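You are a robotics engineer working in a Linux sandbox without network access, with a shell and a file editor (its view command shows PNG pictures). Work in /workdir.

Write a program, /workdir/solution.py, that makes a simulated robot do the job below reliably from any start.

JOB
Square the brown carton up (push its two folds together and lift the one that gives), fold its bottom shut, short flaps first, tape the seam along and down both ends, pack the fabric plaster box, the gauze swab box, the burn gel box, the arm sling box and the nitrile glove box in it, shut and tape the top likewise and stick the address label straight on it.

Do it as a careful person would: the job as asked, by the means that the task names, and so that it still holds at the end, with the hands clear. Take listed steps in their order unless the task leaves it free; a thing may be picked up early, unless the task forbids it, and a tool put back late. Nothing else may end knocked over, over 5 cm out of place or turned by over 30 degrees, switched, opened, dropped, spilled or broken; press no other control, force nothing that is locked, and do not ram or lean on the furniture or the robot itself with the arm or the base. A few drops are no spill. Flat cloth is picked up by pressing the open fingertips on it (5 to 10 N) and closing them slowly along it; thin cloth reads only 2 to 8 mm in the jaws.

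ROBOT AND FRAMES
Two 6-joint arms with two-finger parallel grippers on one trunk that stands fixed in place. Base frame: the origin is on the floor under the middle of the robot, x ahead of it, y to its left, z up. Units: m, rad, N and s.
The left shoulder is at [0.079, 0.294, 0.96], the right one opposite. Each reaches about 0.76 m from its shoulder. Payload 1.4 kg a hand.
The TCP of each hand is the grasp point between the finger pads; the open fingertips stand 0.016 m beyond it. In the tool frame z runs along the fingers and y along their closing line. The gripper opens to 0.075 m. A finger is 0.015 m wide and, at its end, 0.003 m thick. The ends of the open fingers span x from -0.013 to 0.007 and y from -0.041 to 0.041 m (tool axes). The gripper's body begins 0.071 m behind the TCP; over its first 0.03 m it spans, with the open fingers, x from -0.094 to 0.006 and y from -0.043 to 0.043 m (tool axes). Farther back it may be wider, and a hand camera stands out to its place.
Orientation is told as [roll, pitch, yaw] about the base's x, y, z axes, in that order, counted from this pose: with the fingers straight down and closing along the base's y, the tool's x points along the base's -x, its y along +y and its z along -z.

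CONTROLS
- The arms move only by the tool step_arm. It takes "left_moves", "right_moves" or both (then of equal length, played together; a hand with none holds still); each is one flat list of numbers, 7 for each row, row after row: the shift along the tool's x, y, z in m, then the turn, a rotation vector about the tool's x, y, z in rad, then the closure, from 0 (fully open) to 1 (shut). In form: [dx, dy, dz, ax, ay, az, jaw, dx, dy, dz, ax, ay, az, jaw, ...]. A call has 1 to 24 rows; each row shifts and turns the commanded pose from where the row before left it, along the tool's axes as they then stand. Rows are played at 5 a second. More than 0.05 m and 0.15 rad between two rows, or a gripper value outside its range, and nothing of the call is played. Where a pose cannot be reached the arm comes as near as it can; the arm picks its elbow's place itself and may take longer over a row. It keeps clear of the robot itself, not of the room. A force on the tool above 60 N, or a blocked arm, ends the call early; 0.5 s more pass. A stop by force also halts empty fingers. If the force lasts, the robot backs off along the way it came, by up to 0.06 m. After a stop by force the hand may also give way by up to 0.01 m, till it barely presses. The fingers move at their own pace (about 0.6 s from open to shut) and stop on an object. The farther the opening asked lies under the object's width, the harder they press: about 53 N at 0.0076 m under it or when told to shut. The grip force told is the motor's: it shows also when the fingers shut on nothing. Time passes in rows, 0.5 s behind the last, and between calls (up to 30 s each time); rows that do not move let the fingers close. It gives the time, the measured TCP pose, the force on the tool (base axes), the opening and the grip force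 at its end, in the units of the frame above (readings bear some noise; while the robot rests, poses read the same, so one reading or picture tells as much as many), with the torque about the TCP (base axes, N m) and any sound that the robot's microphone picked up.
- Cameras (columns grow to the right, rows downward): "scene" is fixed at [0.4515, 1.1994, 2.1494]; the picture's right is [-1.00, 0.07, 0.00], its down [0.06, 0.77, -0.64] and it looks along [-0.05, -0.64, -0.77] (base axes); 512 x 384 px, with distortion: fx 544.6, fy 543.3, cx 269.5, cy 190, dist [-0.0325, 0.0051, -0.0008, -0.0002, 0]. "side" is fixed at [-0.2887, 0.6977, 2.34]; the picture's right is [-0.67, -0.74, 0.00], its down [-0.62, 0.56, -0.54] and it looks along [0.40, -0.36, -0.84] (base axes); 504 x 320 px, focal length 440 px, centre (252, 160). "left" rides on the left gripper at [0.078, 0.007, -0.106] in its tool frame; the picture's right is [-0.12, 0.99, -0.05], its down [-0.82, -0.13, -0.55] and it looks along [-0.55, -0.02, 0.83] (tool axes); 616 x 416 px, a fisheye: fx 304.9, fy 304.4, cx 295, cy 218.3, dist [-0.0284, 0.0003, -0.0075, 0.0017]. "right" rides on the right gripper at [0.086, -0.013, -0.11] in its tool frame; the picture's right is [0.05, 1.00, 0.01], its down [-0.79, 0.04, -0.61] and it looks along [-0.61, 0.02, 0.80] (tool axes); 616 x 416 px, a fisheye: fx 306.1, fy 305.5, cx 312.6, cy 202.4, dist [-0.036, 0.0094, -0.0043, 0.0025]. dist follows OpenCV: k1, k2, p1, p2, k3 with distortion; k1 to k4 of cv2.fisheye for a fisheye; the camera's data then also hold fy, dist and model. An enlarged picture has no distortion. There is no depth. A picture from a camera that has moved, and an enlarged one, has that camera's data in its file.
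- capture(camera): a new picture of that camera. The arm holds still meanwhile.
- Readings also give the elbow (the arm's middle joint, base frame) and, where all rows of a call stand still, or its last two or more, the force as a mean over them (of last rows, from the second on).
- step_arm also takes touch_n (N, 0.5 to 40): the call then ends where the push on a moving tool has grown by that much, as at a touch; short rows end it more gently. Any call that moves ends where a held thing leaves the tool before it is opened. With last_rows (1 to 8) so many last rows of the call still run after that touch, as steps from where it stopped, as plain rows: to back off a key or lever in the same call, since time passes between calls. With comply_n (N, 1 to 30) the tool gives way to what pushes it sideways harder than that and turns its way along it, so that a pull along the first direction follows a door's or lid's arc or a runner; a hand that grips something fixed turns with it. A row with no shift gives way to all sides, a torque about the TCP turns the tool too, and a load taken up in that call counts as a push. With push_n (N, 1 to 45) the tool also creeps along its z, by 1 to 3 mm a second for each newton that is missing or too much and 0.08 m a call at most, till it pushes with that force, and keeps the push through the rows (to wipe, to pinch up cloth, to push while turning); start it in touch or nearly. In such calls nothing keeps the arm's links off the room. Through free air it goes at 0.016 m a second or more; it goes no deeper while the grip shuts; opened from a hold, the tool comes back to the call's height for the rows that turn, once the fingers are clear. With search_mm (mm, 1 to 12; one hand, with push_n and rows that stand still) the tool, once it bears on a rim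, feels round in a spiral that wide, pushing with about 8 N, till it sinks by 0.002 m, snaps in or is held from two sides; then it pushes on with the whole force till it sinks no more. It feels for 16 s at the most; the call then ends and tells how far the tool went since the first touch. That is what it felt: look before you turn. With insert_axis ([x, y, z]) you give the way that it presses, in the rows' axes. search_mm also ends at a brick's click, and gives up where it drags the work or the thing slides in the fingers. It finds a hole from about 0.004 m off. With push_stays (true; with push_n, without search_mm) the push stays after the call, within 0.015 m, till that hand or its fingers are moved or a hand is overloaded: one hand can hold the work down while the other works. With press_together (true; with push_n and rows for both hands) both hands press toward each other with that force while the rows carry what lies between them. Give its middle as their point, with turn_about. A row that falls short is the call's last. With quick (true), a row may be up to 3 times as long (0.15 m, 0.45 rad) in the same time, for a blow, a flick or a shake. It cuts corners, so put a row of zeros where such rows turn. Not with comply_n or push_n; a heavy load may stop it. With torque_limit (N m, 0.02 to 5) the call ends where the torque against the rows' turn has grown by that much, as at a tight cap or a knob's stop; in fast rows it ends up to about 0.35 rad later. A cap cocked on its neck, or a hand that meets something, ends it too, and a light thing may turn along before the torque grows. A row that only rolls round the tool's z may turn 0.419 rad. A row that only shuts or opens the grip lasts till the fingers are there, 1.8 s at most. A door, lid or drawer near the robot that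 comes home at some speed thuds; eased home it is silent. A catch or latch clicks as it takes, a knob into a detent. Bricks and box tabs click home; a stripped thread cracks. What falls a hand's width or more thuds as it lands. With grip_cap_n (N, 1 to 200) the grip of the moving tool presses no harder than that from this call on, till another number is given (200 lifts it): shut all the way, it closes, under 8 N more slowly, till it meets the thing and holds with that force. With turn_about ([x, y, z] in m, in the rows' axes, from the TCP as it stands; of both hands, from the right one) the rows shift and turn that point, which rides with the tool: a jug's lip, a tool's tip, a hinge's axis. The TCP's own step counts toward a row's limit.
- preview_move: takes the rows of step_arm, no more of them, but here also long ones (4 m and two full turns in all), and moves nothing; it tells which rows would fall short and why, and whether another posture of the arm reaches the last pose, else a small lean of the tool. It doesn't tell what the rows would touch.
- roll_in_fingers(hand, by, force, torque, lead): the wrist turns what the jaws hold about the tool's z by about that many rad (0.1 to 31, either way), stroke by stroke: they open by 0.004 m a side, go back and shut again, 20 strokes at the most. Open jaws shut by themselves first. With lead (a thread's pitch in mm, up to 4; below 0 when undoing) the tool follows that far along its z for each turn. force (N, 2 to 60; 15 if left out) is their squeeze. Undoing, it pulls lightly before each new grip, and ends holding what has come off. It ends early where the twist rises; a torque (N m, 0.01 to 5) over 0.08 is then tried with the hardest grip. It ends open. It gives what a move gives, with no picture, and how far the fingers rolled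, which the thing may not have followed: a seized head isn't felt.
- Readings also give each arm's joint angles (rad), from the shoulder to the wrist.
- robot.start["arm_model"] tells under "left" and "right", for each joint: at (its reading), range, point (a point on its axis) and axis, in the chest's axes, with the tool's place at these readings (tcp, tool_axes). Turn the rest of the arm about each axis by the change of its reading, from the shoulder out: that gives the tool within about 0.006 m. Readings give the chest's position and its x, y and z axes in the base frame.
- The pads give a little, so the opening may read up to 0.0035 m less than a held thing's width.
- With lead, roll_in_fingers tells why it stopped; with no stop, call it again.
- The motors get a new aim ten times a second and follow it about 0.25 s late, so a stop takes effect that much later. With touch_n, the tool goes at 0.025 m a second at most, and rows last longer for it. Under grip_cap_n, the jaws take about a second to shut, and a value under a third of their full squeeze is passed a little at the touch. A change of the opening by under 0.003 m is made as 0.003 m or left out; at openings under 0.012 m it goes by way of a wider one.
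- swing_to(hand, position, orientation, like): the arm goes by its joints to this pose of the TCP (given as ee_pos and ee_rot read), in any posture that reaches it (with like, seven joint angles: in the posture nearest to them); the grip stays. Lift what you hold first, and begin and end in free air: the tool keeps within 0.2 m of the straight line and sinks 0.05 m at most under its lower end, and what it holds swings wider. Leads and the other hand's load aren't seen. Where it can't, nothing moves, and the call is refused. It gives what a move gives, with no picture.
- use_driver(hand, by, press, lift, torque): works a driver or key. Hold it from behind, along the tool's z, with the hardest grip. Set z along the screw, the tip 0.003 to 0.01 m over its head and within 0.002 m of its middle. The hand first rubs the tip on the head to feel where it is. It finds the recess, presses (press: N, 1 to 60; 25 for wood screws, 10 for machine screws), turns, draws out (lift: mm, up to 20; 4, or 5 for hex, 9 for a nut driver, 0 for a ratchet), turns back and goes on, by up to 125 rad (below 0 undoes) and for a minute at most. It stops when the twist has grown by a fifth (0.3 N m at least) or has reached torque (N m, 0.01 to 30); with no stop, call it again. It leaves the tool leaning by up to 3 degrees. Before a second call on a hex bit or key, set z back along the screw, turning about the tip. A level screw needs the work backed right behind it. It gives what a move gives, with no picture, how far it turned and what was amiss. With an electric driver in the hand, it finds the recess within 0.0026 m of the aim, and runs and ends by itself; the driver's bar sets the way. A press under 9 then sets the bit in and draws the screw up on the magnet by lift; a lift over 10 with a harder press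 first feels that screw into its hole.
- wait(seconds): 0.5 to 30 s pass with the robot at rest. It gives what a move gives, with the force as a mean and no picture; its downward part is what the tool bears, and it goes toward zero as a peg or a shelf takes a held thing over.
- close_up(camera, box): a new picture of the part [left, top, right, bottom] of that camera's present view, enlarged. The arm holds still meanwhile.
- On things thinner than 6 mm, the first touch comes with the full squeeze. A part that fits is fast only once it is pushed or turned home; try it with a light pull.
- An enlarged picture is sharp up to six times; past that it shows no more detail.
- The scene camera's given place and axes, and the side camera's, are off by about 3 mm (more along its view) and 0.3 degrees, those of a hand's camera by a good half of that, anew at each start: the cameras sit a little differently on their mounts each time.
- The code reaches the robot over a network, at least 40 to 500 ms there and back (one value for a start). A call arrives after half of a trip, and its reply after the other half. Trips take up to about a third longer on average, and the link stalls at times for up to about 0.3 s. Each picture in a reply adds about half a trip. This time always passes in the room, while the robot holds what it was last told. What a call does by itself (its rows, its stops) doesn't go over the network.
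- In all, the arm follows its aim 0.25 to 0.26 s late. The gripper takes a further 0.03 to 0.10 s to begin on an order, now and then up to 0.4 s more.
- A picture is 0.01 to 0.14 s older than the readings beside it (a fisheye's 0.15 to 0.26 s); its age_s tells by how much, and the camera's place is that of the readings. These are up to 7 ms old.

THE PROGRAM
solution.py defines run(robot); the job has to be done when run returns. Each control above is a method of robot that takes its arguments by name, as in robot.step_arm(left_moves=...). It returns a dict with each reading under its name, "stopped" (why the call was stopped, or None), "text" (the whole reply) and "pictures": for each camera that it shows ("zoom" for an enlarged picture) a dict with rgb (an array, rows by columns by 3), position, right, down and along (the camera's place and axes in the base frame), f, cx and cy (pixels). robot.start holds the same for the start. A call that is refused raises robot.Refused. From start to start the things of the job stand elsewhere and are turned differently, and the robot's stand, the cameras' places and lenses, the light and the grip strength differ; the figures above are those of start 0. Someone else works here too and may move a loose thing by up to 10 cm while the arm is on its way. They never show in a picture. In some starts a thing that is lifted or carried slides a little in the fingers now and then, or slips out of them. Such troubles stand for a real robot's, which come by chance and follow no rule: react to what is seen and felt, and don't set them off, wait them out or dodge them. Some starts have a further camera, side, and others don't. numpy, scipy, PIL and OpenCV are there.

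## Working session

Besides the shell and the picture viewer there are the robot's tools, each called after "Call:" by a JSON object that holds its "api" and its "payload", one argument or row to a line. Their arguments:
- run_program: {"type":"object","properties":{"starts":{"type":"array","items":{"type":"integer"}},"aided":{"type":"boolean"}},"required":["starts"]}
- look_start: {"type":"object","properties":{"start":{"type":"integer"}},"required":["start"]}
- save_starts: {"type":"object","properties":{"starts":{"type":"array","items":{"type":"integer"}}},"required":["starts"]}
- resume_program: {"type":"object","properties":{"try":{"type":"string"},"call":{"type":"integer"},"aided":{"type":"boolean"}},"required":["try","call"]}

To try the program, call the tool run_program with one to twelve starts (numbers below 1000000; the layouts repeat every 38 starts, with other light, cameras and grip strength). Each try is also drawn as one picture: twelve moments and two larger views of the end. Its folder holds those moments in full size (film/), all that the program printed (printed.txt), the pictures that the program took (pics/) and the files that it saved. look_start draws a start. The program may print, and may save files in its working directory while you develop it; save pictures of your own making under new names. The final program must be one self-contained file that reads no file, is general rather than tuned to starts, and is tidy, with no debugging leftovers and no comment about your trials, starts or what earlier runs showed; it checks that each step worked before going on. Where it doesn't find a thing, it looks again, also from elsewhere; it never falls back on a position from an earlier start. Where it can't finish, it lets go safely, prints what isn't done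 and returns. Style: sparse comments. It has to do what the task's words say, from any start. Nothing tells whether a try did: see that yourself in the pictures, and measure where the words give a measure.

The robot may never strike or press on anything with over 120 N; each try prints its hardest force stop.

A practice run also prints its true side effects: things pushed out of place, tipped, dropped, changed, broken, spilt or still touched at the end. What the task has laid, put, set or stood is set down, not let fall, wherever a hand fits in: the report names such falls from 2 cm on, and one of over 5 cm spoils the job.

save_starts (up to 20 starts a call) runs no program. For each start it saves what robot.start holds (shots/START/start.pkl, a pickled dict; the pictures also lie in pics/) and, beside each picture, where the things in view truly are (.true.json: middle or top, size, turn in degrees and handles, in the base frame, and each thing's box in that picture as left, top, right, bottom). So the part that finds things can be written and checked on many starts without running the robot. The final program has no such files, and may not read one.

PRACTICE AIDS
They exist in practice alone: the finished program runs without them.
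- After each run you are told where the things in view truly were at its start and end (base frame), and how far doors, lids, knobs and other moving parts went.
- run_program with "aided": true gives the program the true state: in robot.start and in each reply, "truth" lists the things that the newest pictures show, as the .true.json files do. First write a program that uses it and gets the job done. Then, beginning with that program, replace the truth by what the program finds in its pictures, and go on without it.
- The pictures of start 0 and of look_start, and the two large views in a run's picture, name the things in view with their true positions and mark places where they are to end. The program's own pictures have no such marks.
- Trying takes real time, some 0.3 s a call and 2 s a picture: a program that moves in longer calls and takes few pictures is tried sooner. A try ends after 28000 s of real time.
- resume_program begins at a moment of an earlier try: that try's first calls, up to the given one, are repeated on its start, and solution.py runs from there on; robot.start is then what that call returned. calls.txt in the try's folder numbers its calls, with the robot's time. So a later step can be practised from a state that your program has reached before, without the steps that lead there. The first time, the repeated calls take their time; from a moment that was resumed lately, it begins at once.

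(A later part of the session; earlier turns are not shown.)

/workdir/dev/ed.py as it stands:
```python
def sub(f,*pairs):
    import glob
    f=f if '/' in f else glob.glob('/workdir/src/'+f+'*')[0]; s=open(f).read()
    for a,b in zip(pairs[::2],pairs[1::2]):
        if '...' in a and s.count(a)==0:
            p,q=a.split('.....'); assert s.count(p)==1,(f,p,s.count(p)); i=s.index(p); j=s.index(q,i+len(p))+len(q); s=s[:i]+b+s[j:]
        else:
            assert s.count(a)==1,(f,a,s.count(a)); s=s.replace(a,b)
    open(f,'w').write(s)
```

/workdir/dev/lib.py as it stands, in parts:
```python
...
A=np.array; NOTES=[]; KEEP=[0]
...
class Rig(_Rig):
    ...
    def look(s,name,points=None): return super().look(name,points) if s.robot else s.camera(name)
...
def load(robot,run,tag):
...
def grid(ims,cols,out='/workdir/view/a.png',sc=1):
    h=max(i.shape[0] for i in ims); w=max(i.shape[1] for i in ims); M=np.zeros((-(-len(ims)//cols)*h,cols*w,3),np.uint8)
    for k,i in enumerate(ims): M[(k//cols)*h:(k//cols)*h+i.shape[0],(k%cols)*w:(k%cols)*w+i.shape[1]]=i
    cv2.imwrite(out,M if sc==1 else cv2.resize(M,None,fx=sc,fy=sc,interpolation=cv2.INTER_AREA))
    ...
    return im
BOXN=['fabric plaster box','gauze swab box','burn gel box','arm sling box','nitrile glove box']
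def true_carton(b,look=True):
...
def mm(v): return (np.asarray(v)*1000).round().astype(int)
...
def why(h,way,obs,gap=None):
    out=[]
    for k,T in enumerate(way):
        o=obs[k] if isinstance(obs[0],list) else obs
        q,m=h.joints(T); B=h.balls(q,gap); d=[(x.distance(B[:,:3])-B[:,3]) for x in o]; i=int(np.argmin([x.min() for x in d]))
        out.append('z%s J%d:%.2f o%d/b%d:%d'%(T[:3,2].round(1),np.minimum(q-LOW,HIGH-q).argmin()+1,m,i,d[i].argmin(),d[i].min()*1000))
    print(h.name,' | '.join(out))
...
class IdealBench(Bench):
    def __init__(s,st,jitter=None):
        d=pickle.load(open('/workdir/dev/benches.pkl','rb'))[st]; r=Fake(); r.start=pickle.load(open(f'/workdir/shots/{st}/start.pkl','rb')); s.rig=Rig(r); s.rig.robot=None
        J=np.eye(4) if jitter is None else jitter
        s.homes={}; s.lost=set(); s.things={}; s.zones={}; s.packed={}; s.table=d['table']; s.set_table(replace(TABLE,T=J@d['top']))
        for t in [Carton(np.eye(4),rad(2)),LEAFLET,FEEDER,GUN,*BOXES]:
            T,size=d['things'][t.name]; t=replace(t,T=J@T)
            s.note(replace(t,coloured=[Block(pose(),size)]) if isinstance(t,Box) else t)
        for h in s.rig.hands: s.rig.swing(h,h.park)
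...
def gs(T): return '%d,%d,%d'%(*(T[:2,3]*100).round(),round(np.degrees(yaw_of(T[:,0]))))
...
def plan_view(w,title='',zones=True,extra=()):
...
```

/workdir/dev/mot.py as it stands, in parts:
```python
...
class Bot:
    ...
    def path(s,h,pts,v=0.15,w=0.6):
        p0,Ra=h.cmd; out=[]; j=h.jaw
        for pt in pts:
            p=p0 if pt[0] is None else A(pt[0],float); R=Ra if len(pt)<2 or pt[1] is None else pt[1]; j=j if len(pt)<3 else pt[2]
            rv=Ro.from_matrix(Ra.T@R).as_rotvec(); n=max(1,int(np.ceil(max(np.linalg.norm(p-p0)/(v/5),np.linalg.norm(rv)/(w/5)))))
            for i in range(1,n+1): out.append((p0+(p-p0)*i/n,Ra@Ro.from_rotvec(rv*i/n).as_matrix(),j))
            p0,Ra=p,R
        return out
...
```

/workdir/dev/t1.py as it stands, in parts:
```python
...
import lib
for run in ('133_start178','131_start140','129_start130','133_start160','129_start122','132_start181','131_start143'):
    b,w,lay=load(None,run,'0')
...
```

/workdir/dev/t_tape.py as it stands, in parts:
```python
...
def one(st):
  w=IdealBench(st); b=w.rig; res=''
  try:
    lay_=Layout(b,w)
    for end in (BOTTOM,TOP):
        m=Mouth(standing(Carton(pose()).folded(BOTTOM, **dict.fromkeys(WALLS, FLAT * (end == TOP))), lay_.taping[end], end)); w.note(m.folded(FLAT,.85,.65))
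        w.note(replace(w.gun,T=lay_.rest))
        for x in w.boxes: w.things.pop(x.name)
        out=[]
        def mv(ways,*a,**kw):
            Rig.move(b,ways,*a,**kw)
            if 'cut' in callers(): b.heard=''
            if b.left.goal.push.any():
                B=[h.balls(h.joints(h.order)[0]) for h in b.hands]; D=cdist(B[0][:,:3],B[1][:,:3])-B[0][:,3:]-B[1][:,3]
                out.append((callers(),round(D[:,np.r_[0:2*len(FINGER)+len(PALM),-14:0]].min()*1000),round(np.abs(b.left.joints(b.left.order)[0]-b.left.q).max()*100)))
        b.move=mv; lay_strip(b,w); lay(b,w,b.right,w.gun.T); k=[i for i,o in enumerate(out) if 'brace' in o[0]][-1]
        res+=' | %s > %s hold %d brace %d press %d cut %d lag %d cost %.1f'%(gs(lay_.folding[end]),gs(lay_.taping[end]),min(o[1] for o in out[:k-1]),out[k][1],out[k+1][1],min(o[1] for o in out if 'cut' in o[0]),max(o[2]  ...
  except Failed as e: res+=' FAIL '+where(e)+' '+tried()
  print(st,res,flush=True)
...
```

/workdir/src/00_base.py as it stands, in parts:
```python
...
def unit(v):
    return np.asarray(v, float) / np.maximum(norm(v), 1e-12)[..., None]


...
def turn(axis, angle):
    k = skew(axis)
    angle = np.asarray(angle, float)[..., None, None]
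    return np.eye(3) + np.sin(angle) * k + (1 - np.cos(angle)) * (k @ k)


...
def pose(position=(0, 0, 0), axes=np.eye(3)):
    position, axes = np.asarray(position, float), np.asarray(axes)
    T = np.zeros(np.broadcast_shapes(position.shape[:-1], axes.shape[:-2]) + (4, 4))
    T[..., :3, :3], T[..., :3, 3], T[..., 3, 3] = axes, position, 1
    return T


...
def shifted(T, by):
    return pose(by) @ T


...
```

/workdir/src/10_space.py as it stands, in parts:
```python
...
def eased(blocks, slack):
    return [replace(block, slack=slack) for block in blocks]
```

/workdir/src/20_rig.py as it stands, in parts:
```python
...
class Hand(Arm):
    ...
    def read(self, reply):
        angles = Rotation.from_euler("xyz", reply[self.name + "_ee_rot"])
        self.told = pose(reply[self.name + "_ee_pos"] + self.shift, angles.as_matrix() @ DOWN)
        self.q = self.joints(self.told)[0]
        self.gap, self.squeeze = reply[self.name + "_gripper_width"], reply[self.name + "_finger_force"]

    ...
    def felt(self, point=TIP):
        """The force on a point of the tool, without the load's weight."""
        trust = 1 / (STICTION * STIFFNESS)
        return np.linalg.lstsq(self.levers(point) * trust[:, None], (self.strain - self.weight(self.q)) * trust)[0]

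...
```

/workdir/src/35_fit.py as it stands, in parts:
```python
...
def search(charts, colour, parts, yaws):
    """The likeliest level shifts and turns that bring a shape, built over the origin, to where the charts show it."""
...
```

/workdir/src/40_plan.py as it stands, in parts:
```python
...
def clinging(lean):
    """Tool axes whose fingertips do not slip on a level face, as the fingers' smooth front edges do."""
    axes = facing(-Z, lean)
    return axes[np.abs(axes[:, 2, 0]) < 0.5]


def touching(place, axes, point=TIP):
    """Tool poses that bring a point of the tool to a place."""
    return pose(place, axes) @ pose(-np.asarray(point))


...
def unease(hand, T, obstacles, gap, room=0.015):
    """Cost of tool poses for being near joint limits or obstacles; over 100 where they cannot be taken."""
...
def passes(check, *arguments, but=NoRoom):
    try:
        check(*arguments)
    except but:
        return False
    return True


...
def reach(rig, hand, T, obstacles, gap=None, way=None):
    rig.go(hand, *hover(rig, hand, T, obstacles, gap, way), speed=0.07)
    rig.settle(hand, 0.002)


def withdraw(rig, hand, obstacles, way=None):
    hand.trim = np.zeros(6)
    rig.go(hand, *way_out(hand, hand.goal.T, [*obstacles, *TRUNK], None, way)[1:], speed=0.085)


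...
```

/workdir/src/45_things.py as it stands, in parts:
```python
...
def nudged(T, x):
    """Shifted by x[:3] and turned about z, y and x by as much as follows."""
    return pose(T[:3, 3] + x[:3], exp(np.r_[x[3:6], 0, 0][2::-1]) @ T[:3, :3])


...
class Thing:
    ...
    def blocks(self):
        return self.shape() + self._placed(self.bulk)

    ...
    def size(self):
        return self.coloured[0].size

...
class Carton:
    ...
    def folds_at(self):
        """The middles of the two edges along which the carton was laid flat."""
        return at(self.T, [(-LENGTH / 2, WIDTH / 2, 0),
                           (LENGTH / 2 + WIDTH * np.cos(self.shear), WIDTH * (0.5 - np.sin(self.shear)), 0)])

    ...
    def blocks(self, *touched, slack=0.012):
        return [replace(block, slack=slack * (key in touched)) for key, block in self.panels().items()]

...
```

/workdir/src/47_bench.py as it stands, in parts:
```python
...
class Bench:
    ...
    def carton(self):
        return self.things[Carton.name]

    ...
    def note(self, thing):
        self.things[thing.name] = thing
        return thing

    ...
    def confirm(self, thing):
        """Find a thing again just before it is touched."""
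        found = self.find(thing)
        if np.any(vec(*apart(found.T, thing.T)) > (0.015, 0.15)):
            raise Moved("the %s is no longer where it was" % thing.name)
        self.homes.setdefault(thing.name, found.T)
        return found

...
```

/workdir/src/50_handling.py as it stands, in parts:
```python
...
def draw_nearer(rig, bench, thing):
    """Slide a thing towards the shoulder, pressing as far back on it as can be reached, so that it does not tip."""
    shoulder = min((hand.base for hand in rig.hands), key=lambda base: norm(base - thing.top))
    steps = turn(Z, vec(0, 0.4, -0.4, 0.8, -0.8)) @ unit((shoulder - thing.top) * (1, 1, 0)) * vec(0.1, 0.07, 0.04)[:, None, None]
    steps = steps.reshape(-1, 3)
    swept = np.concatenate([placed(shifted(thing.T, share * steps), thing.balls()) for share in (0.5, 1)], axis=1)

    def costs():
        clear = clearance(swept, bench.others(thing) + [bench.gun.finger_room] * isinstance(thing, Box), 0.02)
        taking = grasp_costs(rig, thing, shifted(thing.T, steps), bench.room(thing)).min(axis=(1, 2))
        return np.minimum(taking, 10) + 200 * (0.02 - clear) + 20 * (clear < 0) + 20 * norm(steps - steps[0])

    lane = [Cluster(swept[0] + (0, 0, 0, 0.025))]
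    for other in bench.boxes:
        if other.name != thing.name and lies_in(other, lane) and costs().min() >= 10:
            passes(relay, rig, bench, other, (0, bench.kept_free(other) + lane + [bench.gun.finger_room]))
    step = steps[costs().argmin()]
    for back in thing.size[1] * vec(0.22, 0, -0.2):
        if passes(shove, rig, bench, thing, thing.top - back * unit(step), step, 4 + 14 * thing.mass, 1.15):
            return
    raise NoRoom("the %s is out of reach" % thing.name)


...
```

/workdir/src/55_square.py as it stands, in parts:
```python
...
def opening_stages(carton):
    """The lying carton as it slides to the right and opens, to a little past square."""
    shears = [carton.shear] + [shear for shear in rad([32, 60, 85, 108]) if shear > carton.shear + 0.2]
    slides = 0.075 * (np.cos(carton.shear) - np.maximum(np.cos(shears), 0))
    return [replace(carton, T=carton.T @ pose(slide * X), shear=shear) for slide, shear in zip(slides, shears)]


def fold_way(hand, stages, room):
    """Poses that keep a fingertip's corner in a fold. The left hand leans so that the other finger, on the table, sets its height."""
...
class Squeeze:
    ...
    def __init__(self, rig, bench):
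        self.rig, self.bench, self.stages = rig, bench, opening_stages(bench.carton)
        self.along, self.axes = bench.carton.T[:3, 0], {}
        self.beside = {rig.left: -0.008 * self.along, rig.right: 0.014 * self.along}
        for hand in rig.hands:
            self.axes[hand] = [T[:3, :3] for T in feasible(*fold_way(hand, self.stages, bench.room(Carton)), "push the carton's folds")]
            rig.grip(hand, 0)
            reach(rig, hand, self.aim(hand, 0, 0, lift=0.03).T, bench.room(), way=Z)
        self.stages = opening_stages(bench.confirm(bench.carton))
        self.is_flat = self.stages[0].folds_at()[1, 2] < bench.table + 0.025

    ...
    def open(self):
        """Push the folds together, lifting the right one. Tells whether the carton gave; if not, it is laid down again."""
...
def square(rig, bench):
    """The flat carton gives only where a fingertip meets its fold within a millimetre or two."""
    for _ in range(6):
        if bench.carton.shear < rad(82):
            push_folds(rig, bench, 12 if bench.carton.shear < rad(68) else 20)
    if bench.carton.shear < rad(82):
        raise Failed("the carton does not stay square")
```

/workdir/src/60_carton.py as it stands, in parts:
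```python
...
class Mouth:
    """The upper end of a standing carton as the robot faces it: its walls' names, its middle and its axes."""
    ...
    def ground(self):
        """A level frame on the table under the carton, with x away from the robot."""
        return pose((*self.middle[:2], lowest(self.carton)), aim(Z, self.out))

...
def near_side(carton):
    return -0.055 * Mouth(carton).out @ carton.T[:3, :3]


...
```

```bash
cd /workdir && cat > solution.py <<'E'
import os,sys
for k in ("OMP_NUM_THREADS","OPENBLAS_NUM_THREADS"): os.environ[k]="1"
sys.path.insert(0,"/workdir/dev")
from main import *
def run(robot):
    b,w,lay=load(robot,'133_start178','0')
    name='arm sling box'; h=b.right
    def true():
        b.look('scene',w.things[name].top+.05*A([[1,1,0],[-1,-1,0],[1,-1,0],[-1,1,0]])); return A(b.T[name]['centre']),b.T[name]['yaw']
    p0,y0=true()
    for xz,yz,down in ((-.435,-.636,4),(-.435,-.636,8),(-.2,-.74,4),(0,-.77,4),(0,.77,4),(.2,-.74,4),(-.2,-.58,4),(0,-.6,4),(-.45,-.4,4),(0,-.88,4),(-.45,0,4)):
        box=w.things[name]; step=unit((h.base-box.top)*(1,1,0))*0.02; spot=box.top-0.01*unit(step)
        zrow=vec(xz,yz,-np.sqrt(1-xz*xz-yz*yz)); R=turn(Z,np.arange(72)*np.pi/36)@aim(zrow,X).T
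        room=w.room(box); T=touching(spot,R); c=unease(h,T,eased(room[:1]+box.blocks(),0.008)+room[1:],0)+unease(h,shifted(T,step),[],0)
        if c.min()>100: print(xz,yz,'no'); continue
        s=T[c.argmin()]; e=shifted(s,step)
        reach(b,h,shifted(s,0.025*Z),w.room(),0,way=Z)
        b.go(h,s,Aim(s,0,-down*Z),speed=.04); m0=mm(h.miss); f0=h.felt().round(1)
        b.go(h,Aim(e,0,down*(unit(step)/2-Z)),speed=.04); m1=mm(h.miss); f1=h.felt().round(1)
        b.go(h,shifted(e,.004*Z),speed=.04); withdraw(b,h,w.room(),way=Z)
        p,y=true(); print(xz,yz,down,'cost %.1f'%c.min(),'miss',m0,f0,m1,f1,'moved',mm(p-p0),round(y-y0))
        w.note(replace(box,T=nudged(box.T,(*(p-p0)[:2],0,rad(y-y0))))); p0,y0=p,y
E
grep -n "def nudged" -A6 src/*.py; grep -n "^FINGER\|^PALM" -A3 src/*.py
```

```text
src/45_things.py:19:def nudged(T, x):
src/45_things.py-20-    """Shifted by x[:3] and turned about z, y and x by as much as follows."""
src/45_things.py-21-    return pose(T[:3, 3] + x[:3], exp(np.r_[x[3:6], 0, 0][2::-1]) @ T[:3, :3])
src/45_things.py-22-
src/45_things.py-23-
src/45_things.py-24-def doubt(place, shear=0.02, bottom=0.03, top=0.03):
src/45_things.py-25-    """How far a carton may be from where it is thought to be, and its flaps from their angles."""
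src/10_space.py:80:FINGER = np.vstack([string((back + t / 2, t / 2, z), (0.007 - t / 2, t / 2, z), t / 2, 4) for z, t, back in SECTIONS])
src/10_space.py:81:PALM = np.vstack([string((-0.088, y, -0.083), (-0.005, y, -0.083), 0.015, 5) for y in (-0.033, 0, 0.033)]
src/10_space.py-82-                 + [string((-0.044, 0, -0.11), (-0.044, 0, -0.18), 0.036, 3),
src/10_space.py-83-                    string((0.005, 0, -0.128), (0.065, 0, -0.122), 0.011, 8), [(0.087, 0, -0.118, 0.026)]])
src/10_space.py-84-LIMBS = (string((0, 0, 0.09), (0, 0, UPPER), 0.05, 4),
```

Call:
{"api": "resume_program", "payload": {
  "try": "133_start178",
  "call": 106,
  "aided": true
}}

```text
start 178: the program ran to its end; ended at 213 s after 46 calls; force stops 0; side effects: none; picture: runs/134_start178/film.png
truly, at the start (base frame, m): fabric plaster box middle [0.548, -0.244, 0.744], turned -94.0 degrees; brown carton inside top [0.457, 0.245, 0.811], turned -82.0 degrees; gauze swab box middle [0.281, 0.517, 0.75], turned 73.0 degrees; burn gel box middle [0.292, 0.386, 0.746], turned -72.0 degrees; arm sling box middle [0.759, -0.255, 0.746], turned -61.0 degrees; nitrile glove box middle [0.384, 0.437, 0.747], turned -130.0 degrees; address label middle [0.552, 0.501, 0.807], turned -81.0 degrees; brown carton left bottom flap middle [0.412, 0.275, 0.741], turned to 0.0 degrees (shut 90.0, open 0.0); brown carton back bottom flap middle [0.433, 0.091, 0.743], turned to 0.0 degrees (shut 90.0, open 0.0); brown carton front bottom flap middle [0.413, 0.24, 0.735], turned to 0.0 degrees (shut 90.0, open 0.0); brown carton right bottom flap middle [0.442, 0.057, 0.736], turned to -0.0 degrees (shut 90.0, open 0.0); brown carton left wall middle [0.496, 0.287, 0.741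], turned to 2.0 degrees (shut 90.0, open 0.0); brown carton back wall middle [0.521, 0.103, 0.743], turned to 178.0 degrees (shut 90.0, open 0.0); brown carton left top flap middle [0.58, 0.298, 0.741], turned to 0.0 degrees (shut 90.0, open 0.0); brown carton front top flap middle [0.589, 0.264, 0.735], turned to 0.0 degrees (shut 90.0, open 0.0); label feeder middle [0.587, 0.506, 0.77], turned -81.0 degrees
truly, at the end (base frame, m): fabric plaster box middle [0.548, -0.244, 0.744], turned -94.0 degrees; brown carton inside top [0.457, 0.245, 0.811], turned -82.0 degrees; gauze swab box middle [0.281, 0.517, 0.75], turned 73.0 degrees; burn gel box middle [0.292, 0.386, 0.746], turned -72.0 degrees; arm sling box middle [0.76, -0.254, 0.746], turned -61.0 degrees; nitrile glove box middle [0.384, 0.437, 0.747], turned -130.0 degrees; address label middle [0.552, 0.501, 0.807], turned -81.0 degrees; red tape gun middle [0.573, -0.06, 0.761], turned -42.0 degrees; brown carton left bottom flap middle [0.412, 0.275, 0.741], turned to 0.0 degrees (shut 90.0, open 0.0); brown carton front bottom flap middle [0.413, 0.24, 0.735], turned to 0.0 degrees (shut 90.0, open 0.0); brown carton left wall middle [0.496, 0.287, 0.741], turned to 2.0 degrees (shut 90.0, open 0.0); brown carton back top flap middle [0.609, 0.115, 0.743], turned to 0.0 degrees (shut 90.0, open 0.0); brown carton back bottom flap middle [0.433, 0.091, 0.743], turned to 0.0 degrees (shut 90.0, open 0.0); brown carton back wall middle [0.521, 0.103, 0.743], turned to 178.0 degrees (shut 90.0, open 0.0); brown carton left top flap middle [0.58, 0.298, 0.741], turned to 0.0 degrees (shut 90.0, open 0.0)
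truly, parts that move: brown carton left bottom flap turns from 90 (shut) to 0 (open) degrees: 0 at the start, 0 to 0 on the way, 0 at the end; brown carton back bottom flap turns from 90 (shut) to 0 (open) degrees: 0 at the start, 0 to 0 on the way, 0 at the end; brown carton front bottom flap turns from 90 (shut) to 0 (open) degrees: 0 at the start, 0 to 0 on the way, 0 at the end; brown carton right bottom flap turns from 90 (shut) to 0 (open) degrees: -0 at the start, -0 to -0 on the way, -0 at the end; brown carton left wall turns from 90 (shut) to 0 (open) degrees: 2 at the start, 2 to 2 on the way, 2 at the end; brown carton back wall turns from 90 (shut) to 0 (open) degrees: 178 at the start, 178 to 178 on the way, 178 at the end; brown carton left top flap turns from 90 (shut) to 0 (open) degrees: 0 at the start, 0 to 0 on the way, 0 at the end; brown carton front top flap turns from 90 (shut) to 0 (open) degrees: 0 at the start, 0 to 0 on the way, 0 at the end
-0.435 -0.636 4 cost 1.8 miss [1 0 1] [0.6 0.1 3.3] [ 2  1 -1] [1.6 0.1 4.4] moved [0 0 0] 0
-0.435 -0.636 8 cost 1.8 miss [ 0 -3  1] [-0.8  0.3  8.4] [ 3 -2 -1] [ 0.   0.5 10.7] moved [0 0 0] 0
-0.2 -0.74 4 cost 1.8 miss [0 0 1] [ 0.3 -0.1  3.2] [ 2 -1 -1] [-0.8  0.1  5.6] moved [0 0 0] 0
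0 -0.77 4 cost 4.0 miss [-2 -2 -2] [-1.4  0.2  4.2] [1 1 0] [-0.4  0.3  5.5] moved [0 0 0] 0
0 0.77 4 cost 1.8 miss [-1  0  1] [-1.6 -0.2  4.6] [ 0 -1 -1] [ 0.1 -0.   5.5] moved [0 0 0] 0
0.2 -0.74 no
-0.2 -0.58 no
0 -0.6 no
-0.45 -0.4 no
0 -0.88 no
-0.45 0 no
```

```bash
cd /workdir && cat > solution.py <<'E'
import os,sys
for k in ("OMP_NUM_THREADS","OPENBLAS_NUM_THREADS"): os.environ[k]="1"
sys.path.insert(0,"/workdir/dev")
from main import *
def run(robot):
    b,w,lay=load(robot,'133_start178','0')
    name='arm sling box'; h=b.right
    def true():
        b.look('scene',w.things[name].top+.05*A([[1,1,0],[-1,-1,0],[1,-1,0],[-1,1,0]])); return A(b.T[name]['centre']),b.T[name]['yaw']
    p0,y0=true()
    for lean,down,back in ((1.15,4,.05),(1.15,4,.05),(0.9,4,.05),(0.9,4,.01),(0.7,4,.01),(0.7,4,.05),(0.5,4,.01)):
        box=w.things[name]; step=unit((h.base-box.top)*(1,1,0))*0.025; spot=box.top-back*unit(step)
        R=clinging(lean); R=R[-R[:,2,2]<np.cos(lean-.15)]
        room=w.room(box); T=touching(spot,R); c=unease(h,T,eased(room[:1]+box.blocks(),0.008)+room[1:],0)+unease(h,shifted(T,step),[],0)
        if c.min()>100: print(lean,'no'); continue
        s=T[c.argmin()]; e=shifted(s,step)
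        reach(b,h,shifted(s,0.025*Z),w.room(),0,way=Z)
        b.go(h,s,Aim(s,0,-down*Z),speed=.04); m0=mm(h.miss); f0=h.felt().round(1)
        b.go(h,Aim(e,0,down*(unit(step)/2-Z)),speed=.04); m1=mm(h.miss); f1=h.felt().round(1)
        b.go(h,shifted(e,.004*Z),speed=.04); withdraw(b,h,w.room(),way=Z)
        p,y=true(); print(lean,back,s[2,:3],'cost %.1f'%c.min(),'miss',m0,f0,m1,f1,'moved',mm(p-p0),round(y-y0))
        w.note(replace(box,T=nudged(box.T,(*(p-p0)[:2],0,rad(y-y0))))); p0,y0=p,y
E
```

```text
(no output)
```

Call:
{"api": "resume_program", "payload": {
  "try": "133_start178",
  "call": 106,
  "aided": true
}}

```text
start 178: the program ran to its end; ended at 240 s after 59 calls; force stops 0; side effects: none; picture: runs/135_start178/film.png
truly, at the start (base frame, m): fabric plaster box middle [0.548, -0.244, 0.744], turned -94.0 degrees; brown carton inside top [0.457, 0.245, 0.811], turned -82.0 degrees; gauze swab box middle [0.281, 0.517, 0.75], turned 73.0 degrees; burn gel box middle [0.292, 0.386, 0.746], turned -72.0 degrees; arm sling box middle [0.759, -0.255, 0.746], turned -61.0 degrees; nitrile glove box middle [0.384, 0.437, 0.747], turned -130.0 degrees; address label middle [0.552, 0.501, 0.807], turned -81.0 degrees; brown carton left bottom flap middle [0.412, 0.275, 0.741], turned to 0.0 degrees (shut 90.0, open 0.0); brown carton back bottom flap middle [0.433, 0.091, 0.743], turned to 0.0 degrees (shut 90.0, open 0.0); brown carton front bottom flap middle [0.413, 0.24, 0.735], turned to 0.0 degrees (shut 90.0, open 0.0); brown carton right bottom flap middle [0.442, 0.057, 0.736], turned to -0.0 degrees (shut 90.0, open 0.0); brown carton left wall middle [0.496, 0.287, 0.741], turned to 2.0 degrees (shut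 90.0, open 0.0); brown carton back wall middle [0.521, 0.103, 0.743], turned to 178.0 degrees (shut 90.0, open 0.0); brown carton left top flap middle [0.58, 0.298, 0.741], turned to 0.0 degrees (shut 90.0, open 0.0); brown carton front top flap middle [0.589, 0.264, 0.735], turned to 0.0 degrees (shut 90.0, open 0.0); label feeder middle [0.587, 0.506, 0.77], turned -81.0 degrees
truly, at the end (base frame, m): fabric plaster box middle [0.547, -0.244, 0.744], turned -94.0 degrees; brown carton inside top [0.457, 0.245, 0.811], turned -82.0 degrees; gauze swab box middle [0.281, 0.517, 0.75], turned 73.0 degrees; burn gel box middle [0.292, 0.386, 0.746], turned -72.0 degrees; arm sling box middle [0.611, -0.265, 0.746], turned -60.0 degrees; nitrile glove box middle [0.384, 0.437, 0.747], turned -130.0 degrees; address label middle [0.552, 0.501, 0.807], turned -81.0 degrees; red tape gun middle [0.573, -0.06, 0.761], turned -42.0 degrees; brown carton left bottom flap middle [0.412, 0.275, 0.741], turned to 0.0 degrees (shut 90.0, open 0.0); brown carton right wall middle [0.526, 0.068, 0.736], turned to 2.0 degrees (shut 90.0, open 0.0); brown carton front bottom flap middle [0.413, 0.24, 0.735], turned to 0.0 degrees (shut 90.0, open 0.0); brown carton back wall middle [0.521, 0.103, 0.743], turned to 178.0 degrees (shut 90.0, open 0.0); brown carton back top flap middle [0.609, 0.115, 0.743], turned to 0.0 degrees (shut 90.0, open 0.0); brown carton left wall middle [0.496, 0.287, 0.741], turned to 2.0 degrees (shut 90.0, open 0.0); brown carton back bottom flap middle [0.433, 0.091, 0.743], turned to 0.0 degrees (shut 90.0, open 0.0); brown carton left top flap middle [0.58, 0.298, 0.741], turned to 0.0 degrees (shut 90.0, open 0.0)
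truly, parts that move: brown carton left bottom flap turns from 90 (shut) to 0 (open) degrees: 0 at the start, 0 to 0 on the way, 0 at the end; brown carton back bottom flap turns from 90 (shut) to 0 (open) degrees: 0 at the start, 0 to 0 on the way, 0 at the end; brown carton front bottom flap turns from 90 (shut) to 0 (open) degrees: 0 at the start, 0 to 0 on the way, 0 at the end; brown carton right bottom flap turns from 90 (shut) to 0 (open) degrees: -0 at the start, -0 to -0 on the way, -0 at the end; brown carton left wall turns from 90 (shut) to 0 (open) degrees: 2 at the start, 2 to 2 on the way, 2 at the end; brown carton back wall turns from 90 (shut) to 0 (open) degrees: 178 at the start, 178 to 178 on the way, 178 at the end; brown carton left top flap turns from 90 (shut) to 0 (open) degrees: 0 at the start, 0 to 0 on the way, 0 at the end; brown carton front top flap turns from 90 (shut) to 0 (open) degrees: 0 at the start, 0 to 0 on the way, 0 at the end
1.15 0.05 [-0.478 -0.752 -0.454] cost 0.7 miss [1 2 4] [2.6 0.1 2.3] [2 2 4] [5.1 0.3 2.4] moved [-23  -3   0] 0
1.15 0.05 [-0.478 -0.752 -0.454] cost 0.4 miss [ 1 -1  7] [4.2 0.3 1.1] [2 0 5] [5.2 0.3 1.6] moved [-25  -2   0] 0
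0.9 0.05 [-0.435 -0.636 -0.637] cost 0.3 miss [ 4  0 10] [1.3 0.2 2.1] [5 1 8] [2.6 0.1 2.7] moved [-26  -3   0] 0
0.9 0.01 [-0.471  0.61  -0.637] cost 1.5 miss [1 2 1] [-0.2 -0.2  3.7] [ 2 -2 -1] [0.2 0.  5.8] moved [0 0 0] 0
0.7 0.01 [-0.496  0.36  -0.79 ] cost 1.4 miss [0 1 2] [-0.7 -0.   4.6] [-2  0 -1] [1.5 0.2 4.9] moved [-21   0   0] 0
0.7 0.05 [-0.189  0.583 -0.79 ] cost 0.3 miss [ 7  1 12] [1.2 0.2 1.7] [ 9  1 10] [2.3 0.1 2.3] moved [-29  -1   0] 1
0.5 0.01 [-0.426  0.    -0.905] cost 1.2 miss [-2 -1  2] [-0.1 -0.1  3.9] [-1 -1  0] [1.2 0.  4.9] moved [-25  -2   0] 0
```

```bash
cd /workdir && cat > dev/t2.py <<'E'
from ed import *
sub('50','''"""Slide a thing towards the shoulder, pressing as far back on it as can be reached, so that it does not tip."""''','''"""Slide a thing towards the shoulder, hooking over its far edge or else pressing on its top."""''',
'''    for back in thing.size[1] * vec(0.22, 0, -0.2):
        if passes(shove, rig, bench, thing, thing.top - back * unit(step), step, 4 + 14 * thing.mass, 1.15):''',
'''    far_edge = 0.5 / np.max(np.abs(unit(step) @ thing.T[:3, :3]) / thing.size)
    for back, lean in [(far_edge + 0.01, 1.15)] * isinstance(thing, Box) + [(0.22 * thing.size[1], 0.7), (0, 0.7), (0, 1.15)]:
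        if passes(shove, rig, bench, thing, thing.top - back * unit(step), step, 4 + 14 * thing.mass, lean):''')
E
dev/py t2.py; for d in runs/129* runs/13[123]*; do grep -h "overbend:12[03] \|overbend:11[0-9] " $d/who.txt | grep " r\[" | sed 's/.*F\[/F[/' | tr '\n' ' ' | cut -c1-200; echo " ${d##*/} $(grep 'push_folds\|seek.*find' $d/log.txt | grep -v SQ | grep carton | head -6 | grep -o ' sh[0-9]*  *$\| sh[0-9][0-9]* ' | tr -d '\n')"; done
```

```text
 129_start122 
 129_start123  sh88 
 129_start129  sh90  sh92 
 129_start130  sh4  sh92 
 129_start131 
 129_start133  sh92 
 129_start134 
 129_start135  sh2 
 129_start136  sh2  sh2 
 131_start129  sh92 
 131_start135  sh92 
 131_start137 
 131_start138  sh92  sh92 
 131_start139 
 131_start140  sh90  sh92 
 131_start141  sh55 
 131_start142  sh90 
 131_start143 
 132_start144  sh89 
 132_start145 
 132_start146 
 132_start147  sh90 
 132_start148 
 132_start149 
 132_start150 
 132_start151  sh92  sh86 
 132_start181  sh92  sh87  sh88 
 133_start160 
 133_start161  sh92 
 133_start171  sh92 
 133_start175 
 133_start176 
 133_start177 
 133_start178  sh76  sh76  sh76 
 133_start179 
 133_start180  sh92 
```

```bash
cd /workdir && cat > dev/t3.py <<'E'
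import re,glob
for d in sorted(glob.glob('/workdir/runs/129*')+glob.glob('/workdir/runs/13[123]*')):
    L=open(d+'/who.txt').read().split('\n'); out=[]
    for k,l in enumerate(L):
        if ' wait overbend' in l:
            def f(x):
                m=re.search(r' r\[.*F\[(.*?)\] e\[(.*?)\]',x); return 'F'+','.join(m[1].split()[1:])+' e'+','.join(m[2].split()) if m else ''
            rs=[x for x in L[k-6:k] if ' r[' in x][-3:]
            out.append(' | '.join(f(x) for x in rs))
    for o in out: print(d[-12:],o)
E
python3 dev/t3.py
```

```text
129_start123 F-0.3,0.1 e2,-3,1 | F1.7,1. e2,-3,0 | F3.3,-0.4 e2,-5,1
129_start129 F-2.,0.8 e-2,-2,4 | F-2.9,4.4 e-6,5,1 | F-2.8,5.4 e-5,3,-3
129_start130 F-0.8,0.8 e1,-5,1 | F-0.3,4.6 e1,-5,0 | F-1.2,5.5 e3,-1,1
129_start131 F-0.7,0. e3,-2,4 | F-0.2,3.4 e3,0,6 | F-0.5,4.9 e0,-3,-2
129_start133 F-3.2,4.5 e1,-1,2 | F-3.2,7.5 e-3,5,2 | F-3.5,10.2 e2,3,2
129_start134 F-1.5,1.1 e3,0,5 | F-1.8,4.6 e-1,5,6 | F-4.9,9.2 e3,11,-2
131_start129 F-1.1,0.8 e3,-4,2 | F-1.,4.7 e4,-3,0 | F-2.,2.1 e4,21,25
131_start135 F-0.4,-1.2 e2,-1,3 | F1.,0.5 e0,-2,2 | F-0.2,3.7 e-3,-4,-4
131_start137 F-0.6,0.9 e2,-5,1 | F0.1,3.8 e2,-5,0 | F-0.9,5.7 e5,-3,-1
131_start138 F-0.1,0.3 e4,-3,4 | F0.6,2.6 e7,2,13 | F-2.6,4.9 e19,17,26
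131_start138 F-1.6,2.1 e5,-6,-3 | F0.4,3.2 e6,1,8 | F-1.9,6.2 e3,-4,-11
131_start138 F-0.3,1. e6,-13,0 | F-0.3,3.2 e14,0,24 | F-0.6,5.3 e1,-11,-11
131_start139 F-0.7,-0.3 e0,2,4 | F0.5,2.4 e1,2,3 | F-2.,6.7 e1,3,-3
131_start140 F-1.1,1.3 e3,-4,2 | F-0.4,4.7 e4,-5,1 | F-3.6,7.1 e9,-1,-1
131_start141 F-1.2,0.3 e3,-2,5 | F-0.8,4.2 e3,-1,4 | F-1.7,5.8 e1,1,-1
131_start142 F-1.,-0.3 e0,-3,2 | F-0.9,4.8 e5,-2,3 | F-1.9,6.7 e-1,-3,-4
132_start144 F-0.6,0.8 e2,0,2 | F-1.,4.4 e1,2,0 | F-2.2,6.8 e-4,2,-4
132_start145 F-1.7,1.6 e5,-1,4 | F0.3,3.1 e7,-2,7 | F-1.2,5.3 e0,-2,-5
132_start146 F-0.6,-0.8 e1,-3,4 | F-0.9,3.1 e0,2,3 | F-2.1,6.5 e0,2,-3
132_start147 F-0.4,-1.7 e3,-4,4 | F-0.7,2.6 e3,2,5 | F-0.2,3.3 e-3,-5,-4
132_start148 F0.1,-1.3 e2,1,2 | F1.6,0.2 e2,1,2 | F1.1,1.2 e-1,-2,-4
132_start149 F-1.3,0.8 e5,-2,6 | F-0.1,3.1 e2,-1,8 | F-1.4,5.4 e-1,-1,-4
132_start150 F-0.5,-1.2 e3,-4,3 | F-0.2,2.2 e4,1,8 | F-0.4,5.2 e-3,-5,-5
132_start151 F-3.1,3.6 e1,-5,3 | F-2.2,6. e1,-2,4 | F-5.2,11. e-3,-3,-6
132_start181 F-0.2,0.1 e5,-4,4 | F-0.2,3.3 e3,-1,7 | F-1.7,5.5 e-7,2,-5
133_start160 F-0.8,-0.4 e6,-2,4 | F-0.6,3.5 e6,0,3 | F-2.,6.3 e3,0,-4
133_start161 F-0.8,0.1 e2,-1,3 | F-1.8,4.7 e3,3,1 | F-4.,7.7 e3,4,-3
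133_start171 F-1.4,1.2 e-2,-1,2 | F-0.5,2.2 e0,3,6 | F-2.2,8.2 e-3,0,-5
133_start175 F-0.8,0. e3,-3,3 | F-0.6,3.5 e2,1,2 | F-1.1,5.8 e-2,-3,-5
133_start176 F-0.7,0.8 e5,-3,4 | F0.4,2.4 e5,1,9 | F-0.8,3.2 e10,7,18
133_start177 F-1.7,1.2 e6,0,2 | F-1.2,4.8 e5,0,2 | F-2.4,6.3 e5,4,-3
133_start178 F-0.9,0.6 e5,-5,5 | F-0.5,3.5 e10,-3,13 | F-0.2,-0.2 e25,17,52
133_start179 F-1.,0.5 e2,0,4 | F0.2,2.8 e5,-1,5 | F-1.6,5.7 e0,-2,-4
133_start180 F-0.9,-0.2 e2,0,2 | F-0.5,4.4 e1,0,1 | F-1.6,6.5 e1,1,-3
```

```bash
cd /workdir && cat > dev/t2.py <<'E'
from ed import *
sub('55','''def opening_stages(carton):.....zip(slides, shears)]''','''def opening_stages(carton, shift=0.0):
    """The lying carton as it slides to the right, at first by a shift, and opens to a little past square."""
    shears = [carton.shear] * bool(shift) + [shear for shear in rad([32, 60, 85, 108]) if shear > carton.shear + 0.2]
    slides = shift + 0.075 * (np.cos(carton.shear) - np.maximum(np.cos(shears), 0))
    return [carton] + [replace(carton, T=carton.T @ pose(slide * X), shear=shear) for slide, shear in zip(slides, shears)]''',
'''        self.rig, self.bench, self.stages = rig, bench, opening_stages(bench.carton)
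''','''        shift = min((0, 0.05, 0.1) if bench.carton.shear > rad(40) else (0,), key=lambda by: sum(
            fold_way(hand, opening_stages(bench.carton, by), bench.room(Carton))[1] for hand in rig.hands))
        self.rig, self.bench, self.stages = rig, bench, opening_stages(bench.carton, shift)
''','opening_stages(bench.confirm(bench.carton))','opening_stages(bench.confirm(bench.carton), shift)')
E
dev/py t2.py; cat > dev/t1.py <<'E'
from lib import *
import lib
b,w,lay=load(None,'133_start178','2')
c=pickle.load(open('/workdir/runs/133_start178/fit/380.pkl','rb'))[-1]; w.note(c)
for by in (0,.05,.1): print(by,[round(fold_way(h,opening_stages(c,by),w.room(Carton))[1],1) for h in b.hands])
b,w,lay=load(None,'133_start171','9')
m=Mouth(w.carton); print(gs(m.ground()),{k:gs(t.T) for k,t in w.things.items()})
for h in b.hands:
    print(h.name,[passes(clasp_way,h,[m.carton],near_side(m.carton),r) for r in ([],w.room(Carton)[:1],w.room(Carton,GUN,*BOXES),w.room(Carton,GUN),w.room(Carton))])
cv2.imwrite('/workdir/view/a.png',plan_view(w))
E
dev/py t1.py
```

```text
0 [np.float64(111.6), np.float64(2.0)]
0.05 [np.float64(111.0), np.float64(2.8)]
0.1 [np.float64(111.0), np.float64(2.8)]
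37,-18,46 {'carton': '37,-18,136', 'leaflet': '53,-16,-12', 'label feeder': '57,15,16', 'tape gun': '30,-50,47', 'nitrile glove box': '49,-52,60', 'arm sling box': '35,29,-57', 'burn gel box': '40,-56,-66', 'fabric plaster box': '45,25,34', 'gauze swab box': '54,28,-45'}
left [True, True, True, True, True]
right [True, True, True, True, False]
```

```bash
cd /workdir && cat > dev/t1.py <<'E'
from lib import *
import lib
b,w,lay=load(None,'133_start178','2')
c=pickle.load(open('/workdir/runs/133_start178/fit/380.pkl','rb'))[-1]; w.note(c)
print({k:gs(t.T) for k,t in w.things.items()},mm(c.folds_at()))
for ex in ([],[w.things['label feeder']],[w.things['leaflet']],BOXES):
  print([round(fold_way(b.left,opening_stages(c,by)[:n],w.room(Carton,*ex))[1],1) for by,n in ((0,1),(0,9),(.05,9))])
way,_=fold_way(b.left,opening_stages(c,0.05),w.room(Carton)); why(b.left,A(way),w.room(Carton)+TRUNK,0)
a=plan_view(w,zones=False)
b,w,lay=load(None,'133_start171','9')
grid([a,plan_view(w,zones=False)],2)
E
dev/py t1.py; sed -n 155,162p dev/lib.py | cut -c1-250
```

```text
{'carton': '49,27,-86', 'leaflet': '65,22,14', 'label feeder': '55,50,8', 'tape gun': '47,-25,-45', 'nitrile glove box': '39,55,45', 'arm sling box': '76,-25,-61', 'burn gel box': '49,63,30', 'fabric plaster box': '64,-32,-60', 'gauze swab box': '28,52,74'} [[480 384 735]
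 [497 130 881]]
[np.float64(105.2), np.float64(111.6), np.float64(111.0)]
[np.float64(1.8), np.float64(5.4), np.float64(6.9)]
[np.float64(105.2), np.float64(111.6), np.float64(111.0)]
[np.float64(105.2), np.float64(111.6), np.float64(111.0)]
left z[ 0.6 -0.4 -0.6] J5:0.78 o5/b32:-1 | z[ 0.6 -0.6 -0.5] J5:0.53 o0/b3:0 | z[ 0.6 -0.6 -0.5] J5:0.55 o0/b3:0
def why(h,way,obs,gap=None):
    out=[]
    for k,T in enumerate(way):
        o=obs[k] if isinstance(obs[0],list) else obs
        q,m=h.joints(T); B=h.balls(q,gap); d=[(x.distance(B[:,:3])-B[:,3]) for x in o]; i=int(np.argmin([x.min() for x in d]))
        out.append('z%s J%d:%.2f o%d/b%d:%d'%(T[:3,2].round(1),np.minimum(q-LOW,HIGH-q).argmin()+1,m,i,d[i].argmin(),d[i].min()*1000))
    print(h.name,' | '.join(out))
def look_from(b,h,eye,p,obs):
```

View /workdir/view/a.png

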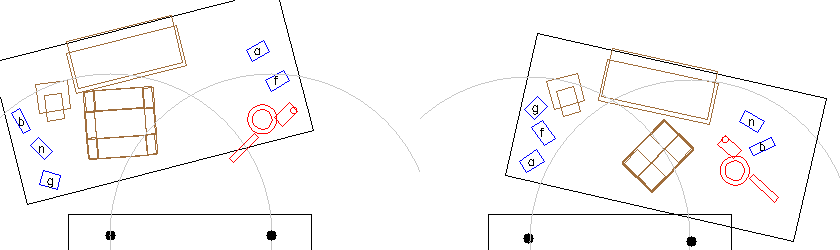

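```bash
cd /workdir && cat src/47_bench.py | sed -n 60,214p; grep -n "def eased" -A8 src/10_space.py
```

```text
        left_out = [thing.name for thing in (*things, *(hand.thing for hand in self.rig.hands)) if thing]
        return [block for name, thing in self.things.items() if name not in left_out for block in thing.blocks()]

    def room(self, *things):
        """All obstacles but the given things and those in the hands, the table first."""
        return [self.top, *self.walls, *self.others(*things)]

    def kept_free(self, thing):
        return [zone for user, zones in self.zones.items() if user != thing.name for zone in zones]

    def margin(self, points):
        """How far points are inside the table's edges."""
        return (self.top.size / 2 - np.abs(at(inv(self.top.T), points[..., :3])))[..., :2].min(axis=-1)

    def places(self, yaws, step=0.025):
        """Level frames all over the part of the table that is within reach."""
        spots = np.array(list(product(np.arange(0.22, 0.7, step), np.arange(-0.75, 0.75, step), [self.table])))
        return pose(spots[self.margin(spots) > 0.03, None], turn(Z, yaws)).reshape(-1, 4, 4)

    def fitted(self, views, thing, spread, expected=False):
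        """The thing as the pictures show it, and how sure that is: 1 is enough. Where it is expected, its colour counts less."""
        hiders = self.others(thing) + TRUNK
        found, support = fit(views, thing, np.asarray(spread), hiders)
        share = max(found.colour.share(some, found, hiders) for some in [views] + expected * [[view] for view in views])
        if DEBUG: DEBUG(self, views, thing, found, support, share)
        if isinstance(thing, Box) and min(hider.distance(found.T[:3, 3]) for hider in hiders) < 0.004:
            return found, 0.0
        return found, support * np.clip(np.sqrt(share / 0.5) / thing.enough, expected / thing.ample, 1 / thing.needed)

    def likeliest(self, views, guesses, spread, expected=False):
        """The best of the guesses; a near tie goes to the first."""
        fits = [self.fitted(views, guess, spread, expected) for guess in guesses]
        return max(fits, key=lambda pair: pair[1] * (1.05 if pair is fits[0] else 1))

    def candidates(self, views, thing, most_yaw):
        """Where on the table the thing may be, as it now stands but turned by up to so much."""
        thing = resting(thing, pose(axes=thing.T[:3, :3]), self.table)
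        corners = corners_of(thing.painted())
        radius, low, high = norm(corners[:, :2]).max(), corners[:, 2].min(), corners[:, 2].max()
        cell = 0.005 if radius < 0.18 else 0.01
        levels = np.linspace(low, high, 3) if high - low > 0.07 else [min(part.corners[:, 2].max() for part in thing.painted())]
        charts = [Chart(views, self.area, level, self.others(thing) + TRUNK, cell) for level in levels]
        for T in search(charts, thing.colour, thing.painted(), np.arange(-most_yaw, most_yaw, 1.5 * cell / radius)):
            yield replace(thing, T=T @ thing.T)

    def discover(self, views, thing, most_yaw, spread):
        """Find a thing for the first time."""
        for side in (1, -1, 0):
            found, sure = self.likeliest(views, self.candidates(views, thing, most_yaw), spread)
            if sure >= 1:
                return self.note(replace(found, colour=found.colour.learnt(views, found, self.others(found) + TRUNK)))
            if side and LEAFLET.name in self.things:
                views += self.peek(replace(found, T=pose(at(self.area.T, (0, 0.35 * side, 0.03)))))
        raise Failed("the %s is not to be found" % thing.name)

    def pictures(self, guesses, margin):
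        """Enlarged pictures of a thing from the cameras that have the best view of it."""
        points, hiders = edges_of(guesses[0].shape())[:, :3], self.others(guesses[0]) + TRUNK
        corners = np.vstack([corners_of(guess.shape(), margin) for guess in guesses])
        shares = {name: self.rig.camera(name).sees(points, hiders).mean() for name in (*self.rig.fixed, "left", "right")}
        views, total = [], 0.0
        for name in sorted(shares, key=lambda name: -shares[name] - 0.3 * (name in self.rig.fixed)):
            if shares[name] > 0.25 and total < 1.2:
                views.append(self.rig.look(name, corners))
                total += shares[name]
        return [view for view in views if view]

    def peek(self, thing):
        """Bring an empty hand's camera to where it has a new view of a thing. Returns the whole picture in a list."""
        middle, points, room = thing.T[:3, 3], edges_of(thing.shape())[::3, :3], self.room()
        eyes = middle + np.array([turn(Z, bearing) @ vec(-out, 0, up) for bearing, (out, up)
                                  in product(np.arange(-1.8, 1.81, 0.45), ((0.1, 0.3), (0.22, 0.28), (0.33, 0.26)))])
        cameras = np.array([pose(eye, aim(middle - eye, Z) @ turn(Z, np.arange(12) * np.pi / 6) @ turn(X, -0.3)) for eye in eyes])
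        hidden = [np.any([hider.hides(eye, points) for hider in self.others(thing)], axis=0).mean() for eye in eyes]
        plans = []
        for hand in self.rig.hands:
            T = cameras @ inv(hand.mount)
            cost = unease(hand, T, room + TRUNK + [self.rig.other(hand).obstacle()], OPEN_WIDTH, 0.05)
            cost += (20 * vec(*hidden) + 8 * (norm(eyes - hand.lens.T[:3, 3]) < 0.12))[:, None] + 100 * hand.busy
            plans.append((cost.min(), hand, T.reshape(-1, 4, 4)[cost.argmin()]))
        cost, hand, T = min(plans, key=lambda plan: plan[0])
        if cost >= 100:
            return []
        travel(self.rig, hand, T, room)
        self.rig.grip(hand, OPEN_WIDTH)
        return [self.rig.look(hand.name)]

    def glance(self, *guesses, spread=None, wariness=None):
        """Look at a thing where it should be, without moving. Returns it as it is, or None."""
        spread = guesses[0].spread if spread is None else spread
        views = self.pictures(guesses, 0.01 + 2 * spread[0])
        found, sure = self.likeliest(views, guesses, spread, True)
        if spread[0] > 0.008:
            found, sure = self.fitted(views, found, 0.5 * spread, True)
        return found if sure >= 1 + (found.wariness if wariness is None else wariness) else None

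    def seek(self, *guesses, spread=None):
        """Search the table for a thing, if need be from other places."""
        spread = guesses[0].spread if spread is None else spread
        for attempt in range(4):
            if attempt:
                self.peek(guesses[0])
            if attempt == 1:
                guesses += tuple(guesses[0].postures())
            near = Block(pose(guesses[0].T[:3, 3]), vec(0.45, 0.45 + 0.3 * attempt, 0.1)).corners
            views = [self.rig.look(name, near) for name in self.rig.fixed] + [self.rig.look(hand.name) for hand in self.rig.hands]
            views = [view for view in views if view]
            candidates = [candidate for guess in guesses for candidate in self.candidates(views, guess, guess.half_turn)]
            best, sure = self.likeliest(views, [guesses[0], *candidates], spread)
            found = sure > 0.7 and self.glance(best, spread=spread, wariness=None if attempt < 2 else 0)
            if found:
                return self.note(found)
        raise Failed("the %s is not to be found" % guesses[0].name)

    def find(self, *guesses, spread=None):
        return self.note(self.glance(*guesses, spread=spread) or self.seek(*guesses, spread=spread))

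    def confirm(self, thing):
        """Find a thing again just before it is touched."""
        found = self.find(thing)
        if np.any(vec(*apart(found.T, thing.T)) > (0.015, 0.15)):
            raise Moved("the %s is no longer where it was" % thing.name)
        self.homes.setdefault(thing.name, found.T)
        return found

    def gauge(self, flaps):
        """Measure the angles of some of the carton's flaps."""
        views = self.pictures([self.carton, replace(self.carton, folds={})], 0.015)
        for flap in flaps:
            self.note(self.carton.gauged(flap, views, self.others(Carton) + TRUNK))
        return [self.carton.folds.get(flap, 0.0) for flap in flaps]

    def see_held(self, hand):
        """Check how a thing sits in the fingers."""
        found = self.glance(replace(hand.thing, T=hand.T @ inv(hand.hold)), spread=IN_HAND)
        if found:
            hand.hold = inv(found.T) @ hand.T

    def review(self):
        """Look how the carton is now, and whether the other loose things are still where they were."""
        carton, spread = self.carton, doubt(0.014, 0.1, 0.1, 0.1)
        upper = [(name, end) for name, end in FLAPS if end * carton.T[2, 2] > 0.7 and end not in carton.taped]
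        self.find(carton, replace(carton, folds={**carton.folds, **dict.fromkeys(upper, 0)}), spread=spread)
        if upper:
            self.gauge(upper)
        while self.lost:
            thing = self.things[self.lost.pop()]
            if not passes(self.seek, thing, but=Failed) and isinstance(thing, Box) and norm((thing.T - carton.T)[:2, 3]) < 0.2:
                self.note(replace(thing, T=pose(carton.T[:3, 3])))
        views = [self.rig.look(name) for name in (*self.rig.fixed, "left", "right")]
        for thing in (self.gun, *self.boxes):
            hiders, points = self.others(thing) + TRUNK, edges_of(thing.painted())[:, :3]
            clear = [view for view in views if view.sees(points, hiders).mean() > 0.7]
            if clear and thing.colour.share(clear, thing, hiders) < 0.2:
                self.find(thing)
109:def eased(blocks, slack):
110-    return [replace(block, slack=slack) for block in blocks]
```

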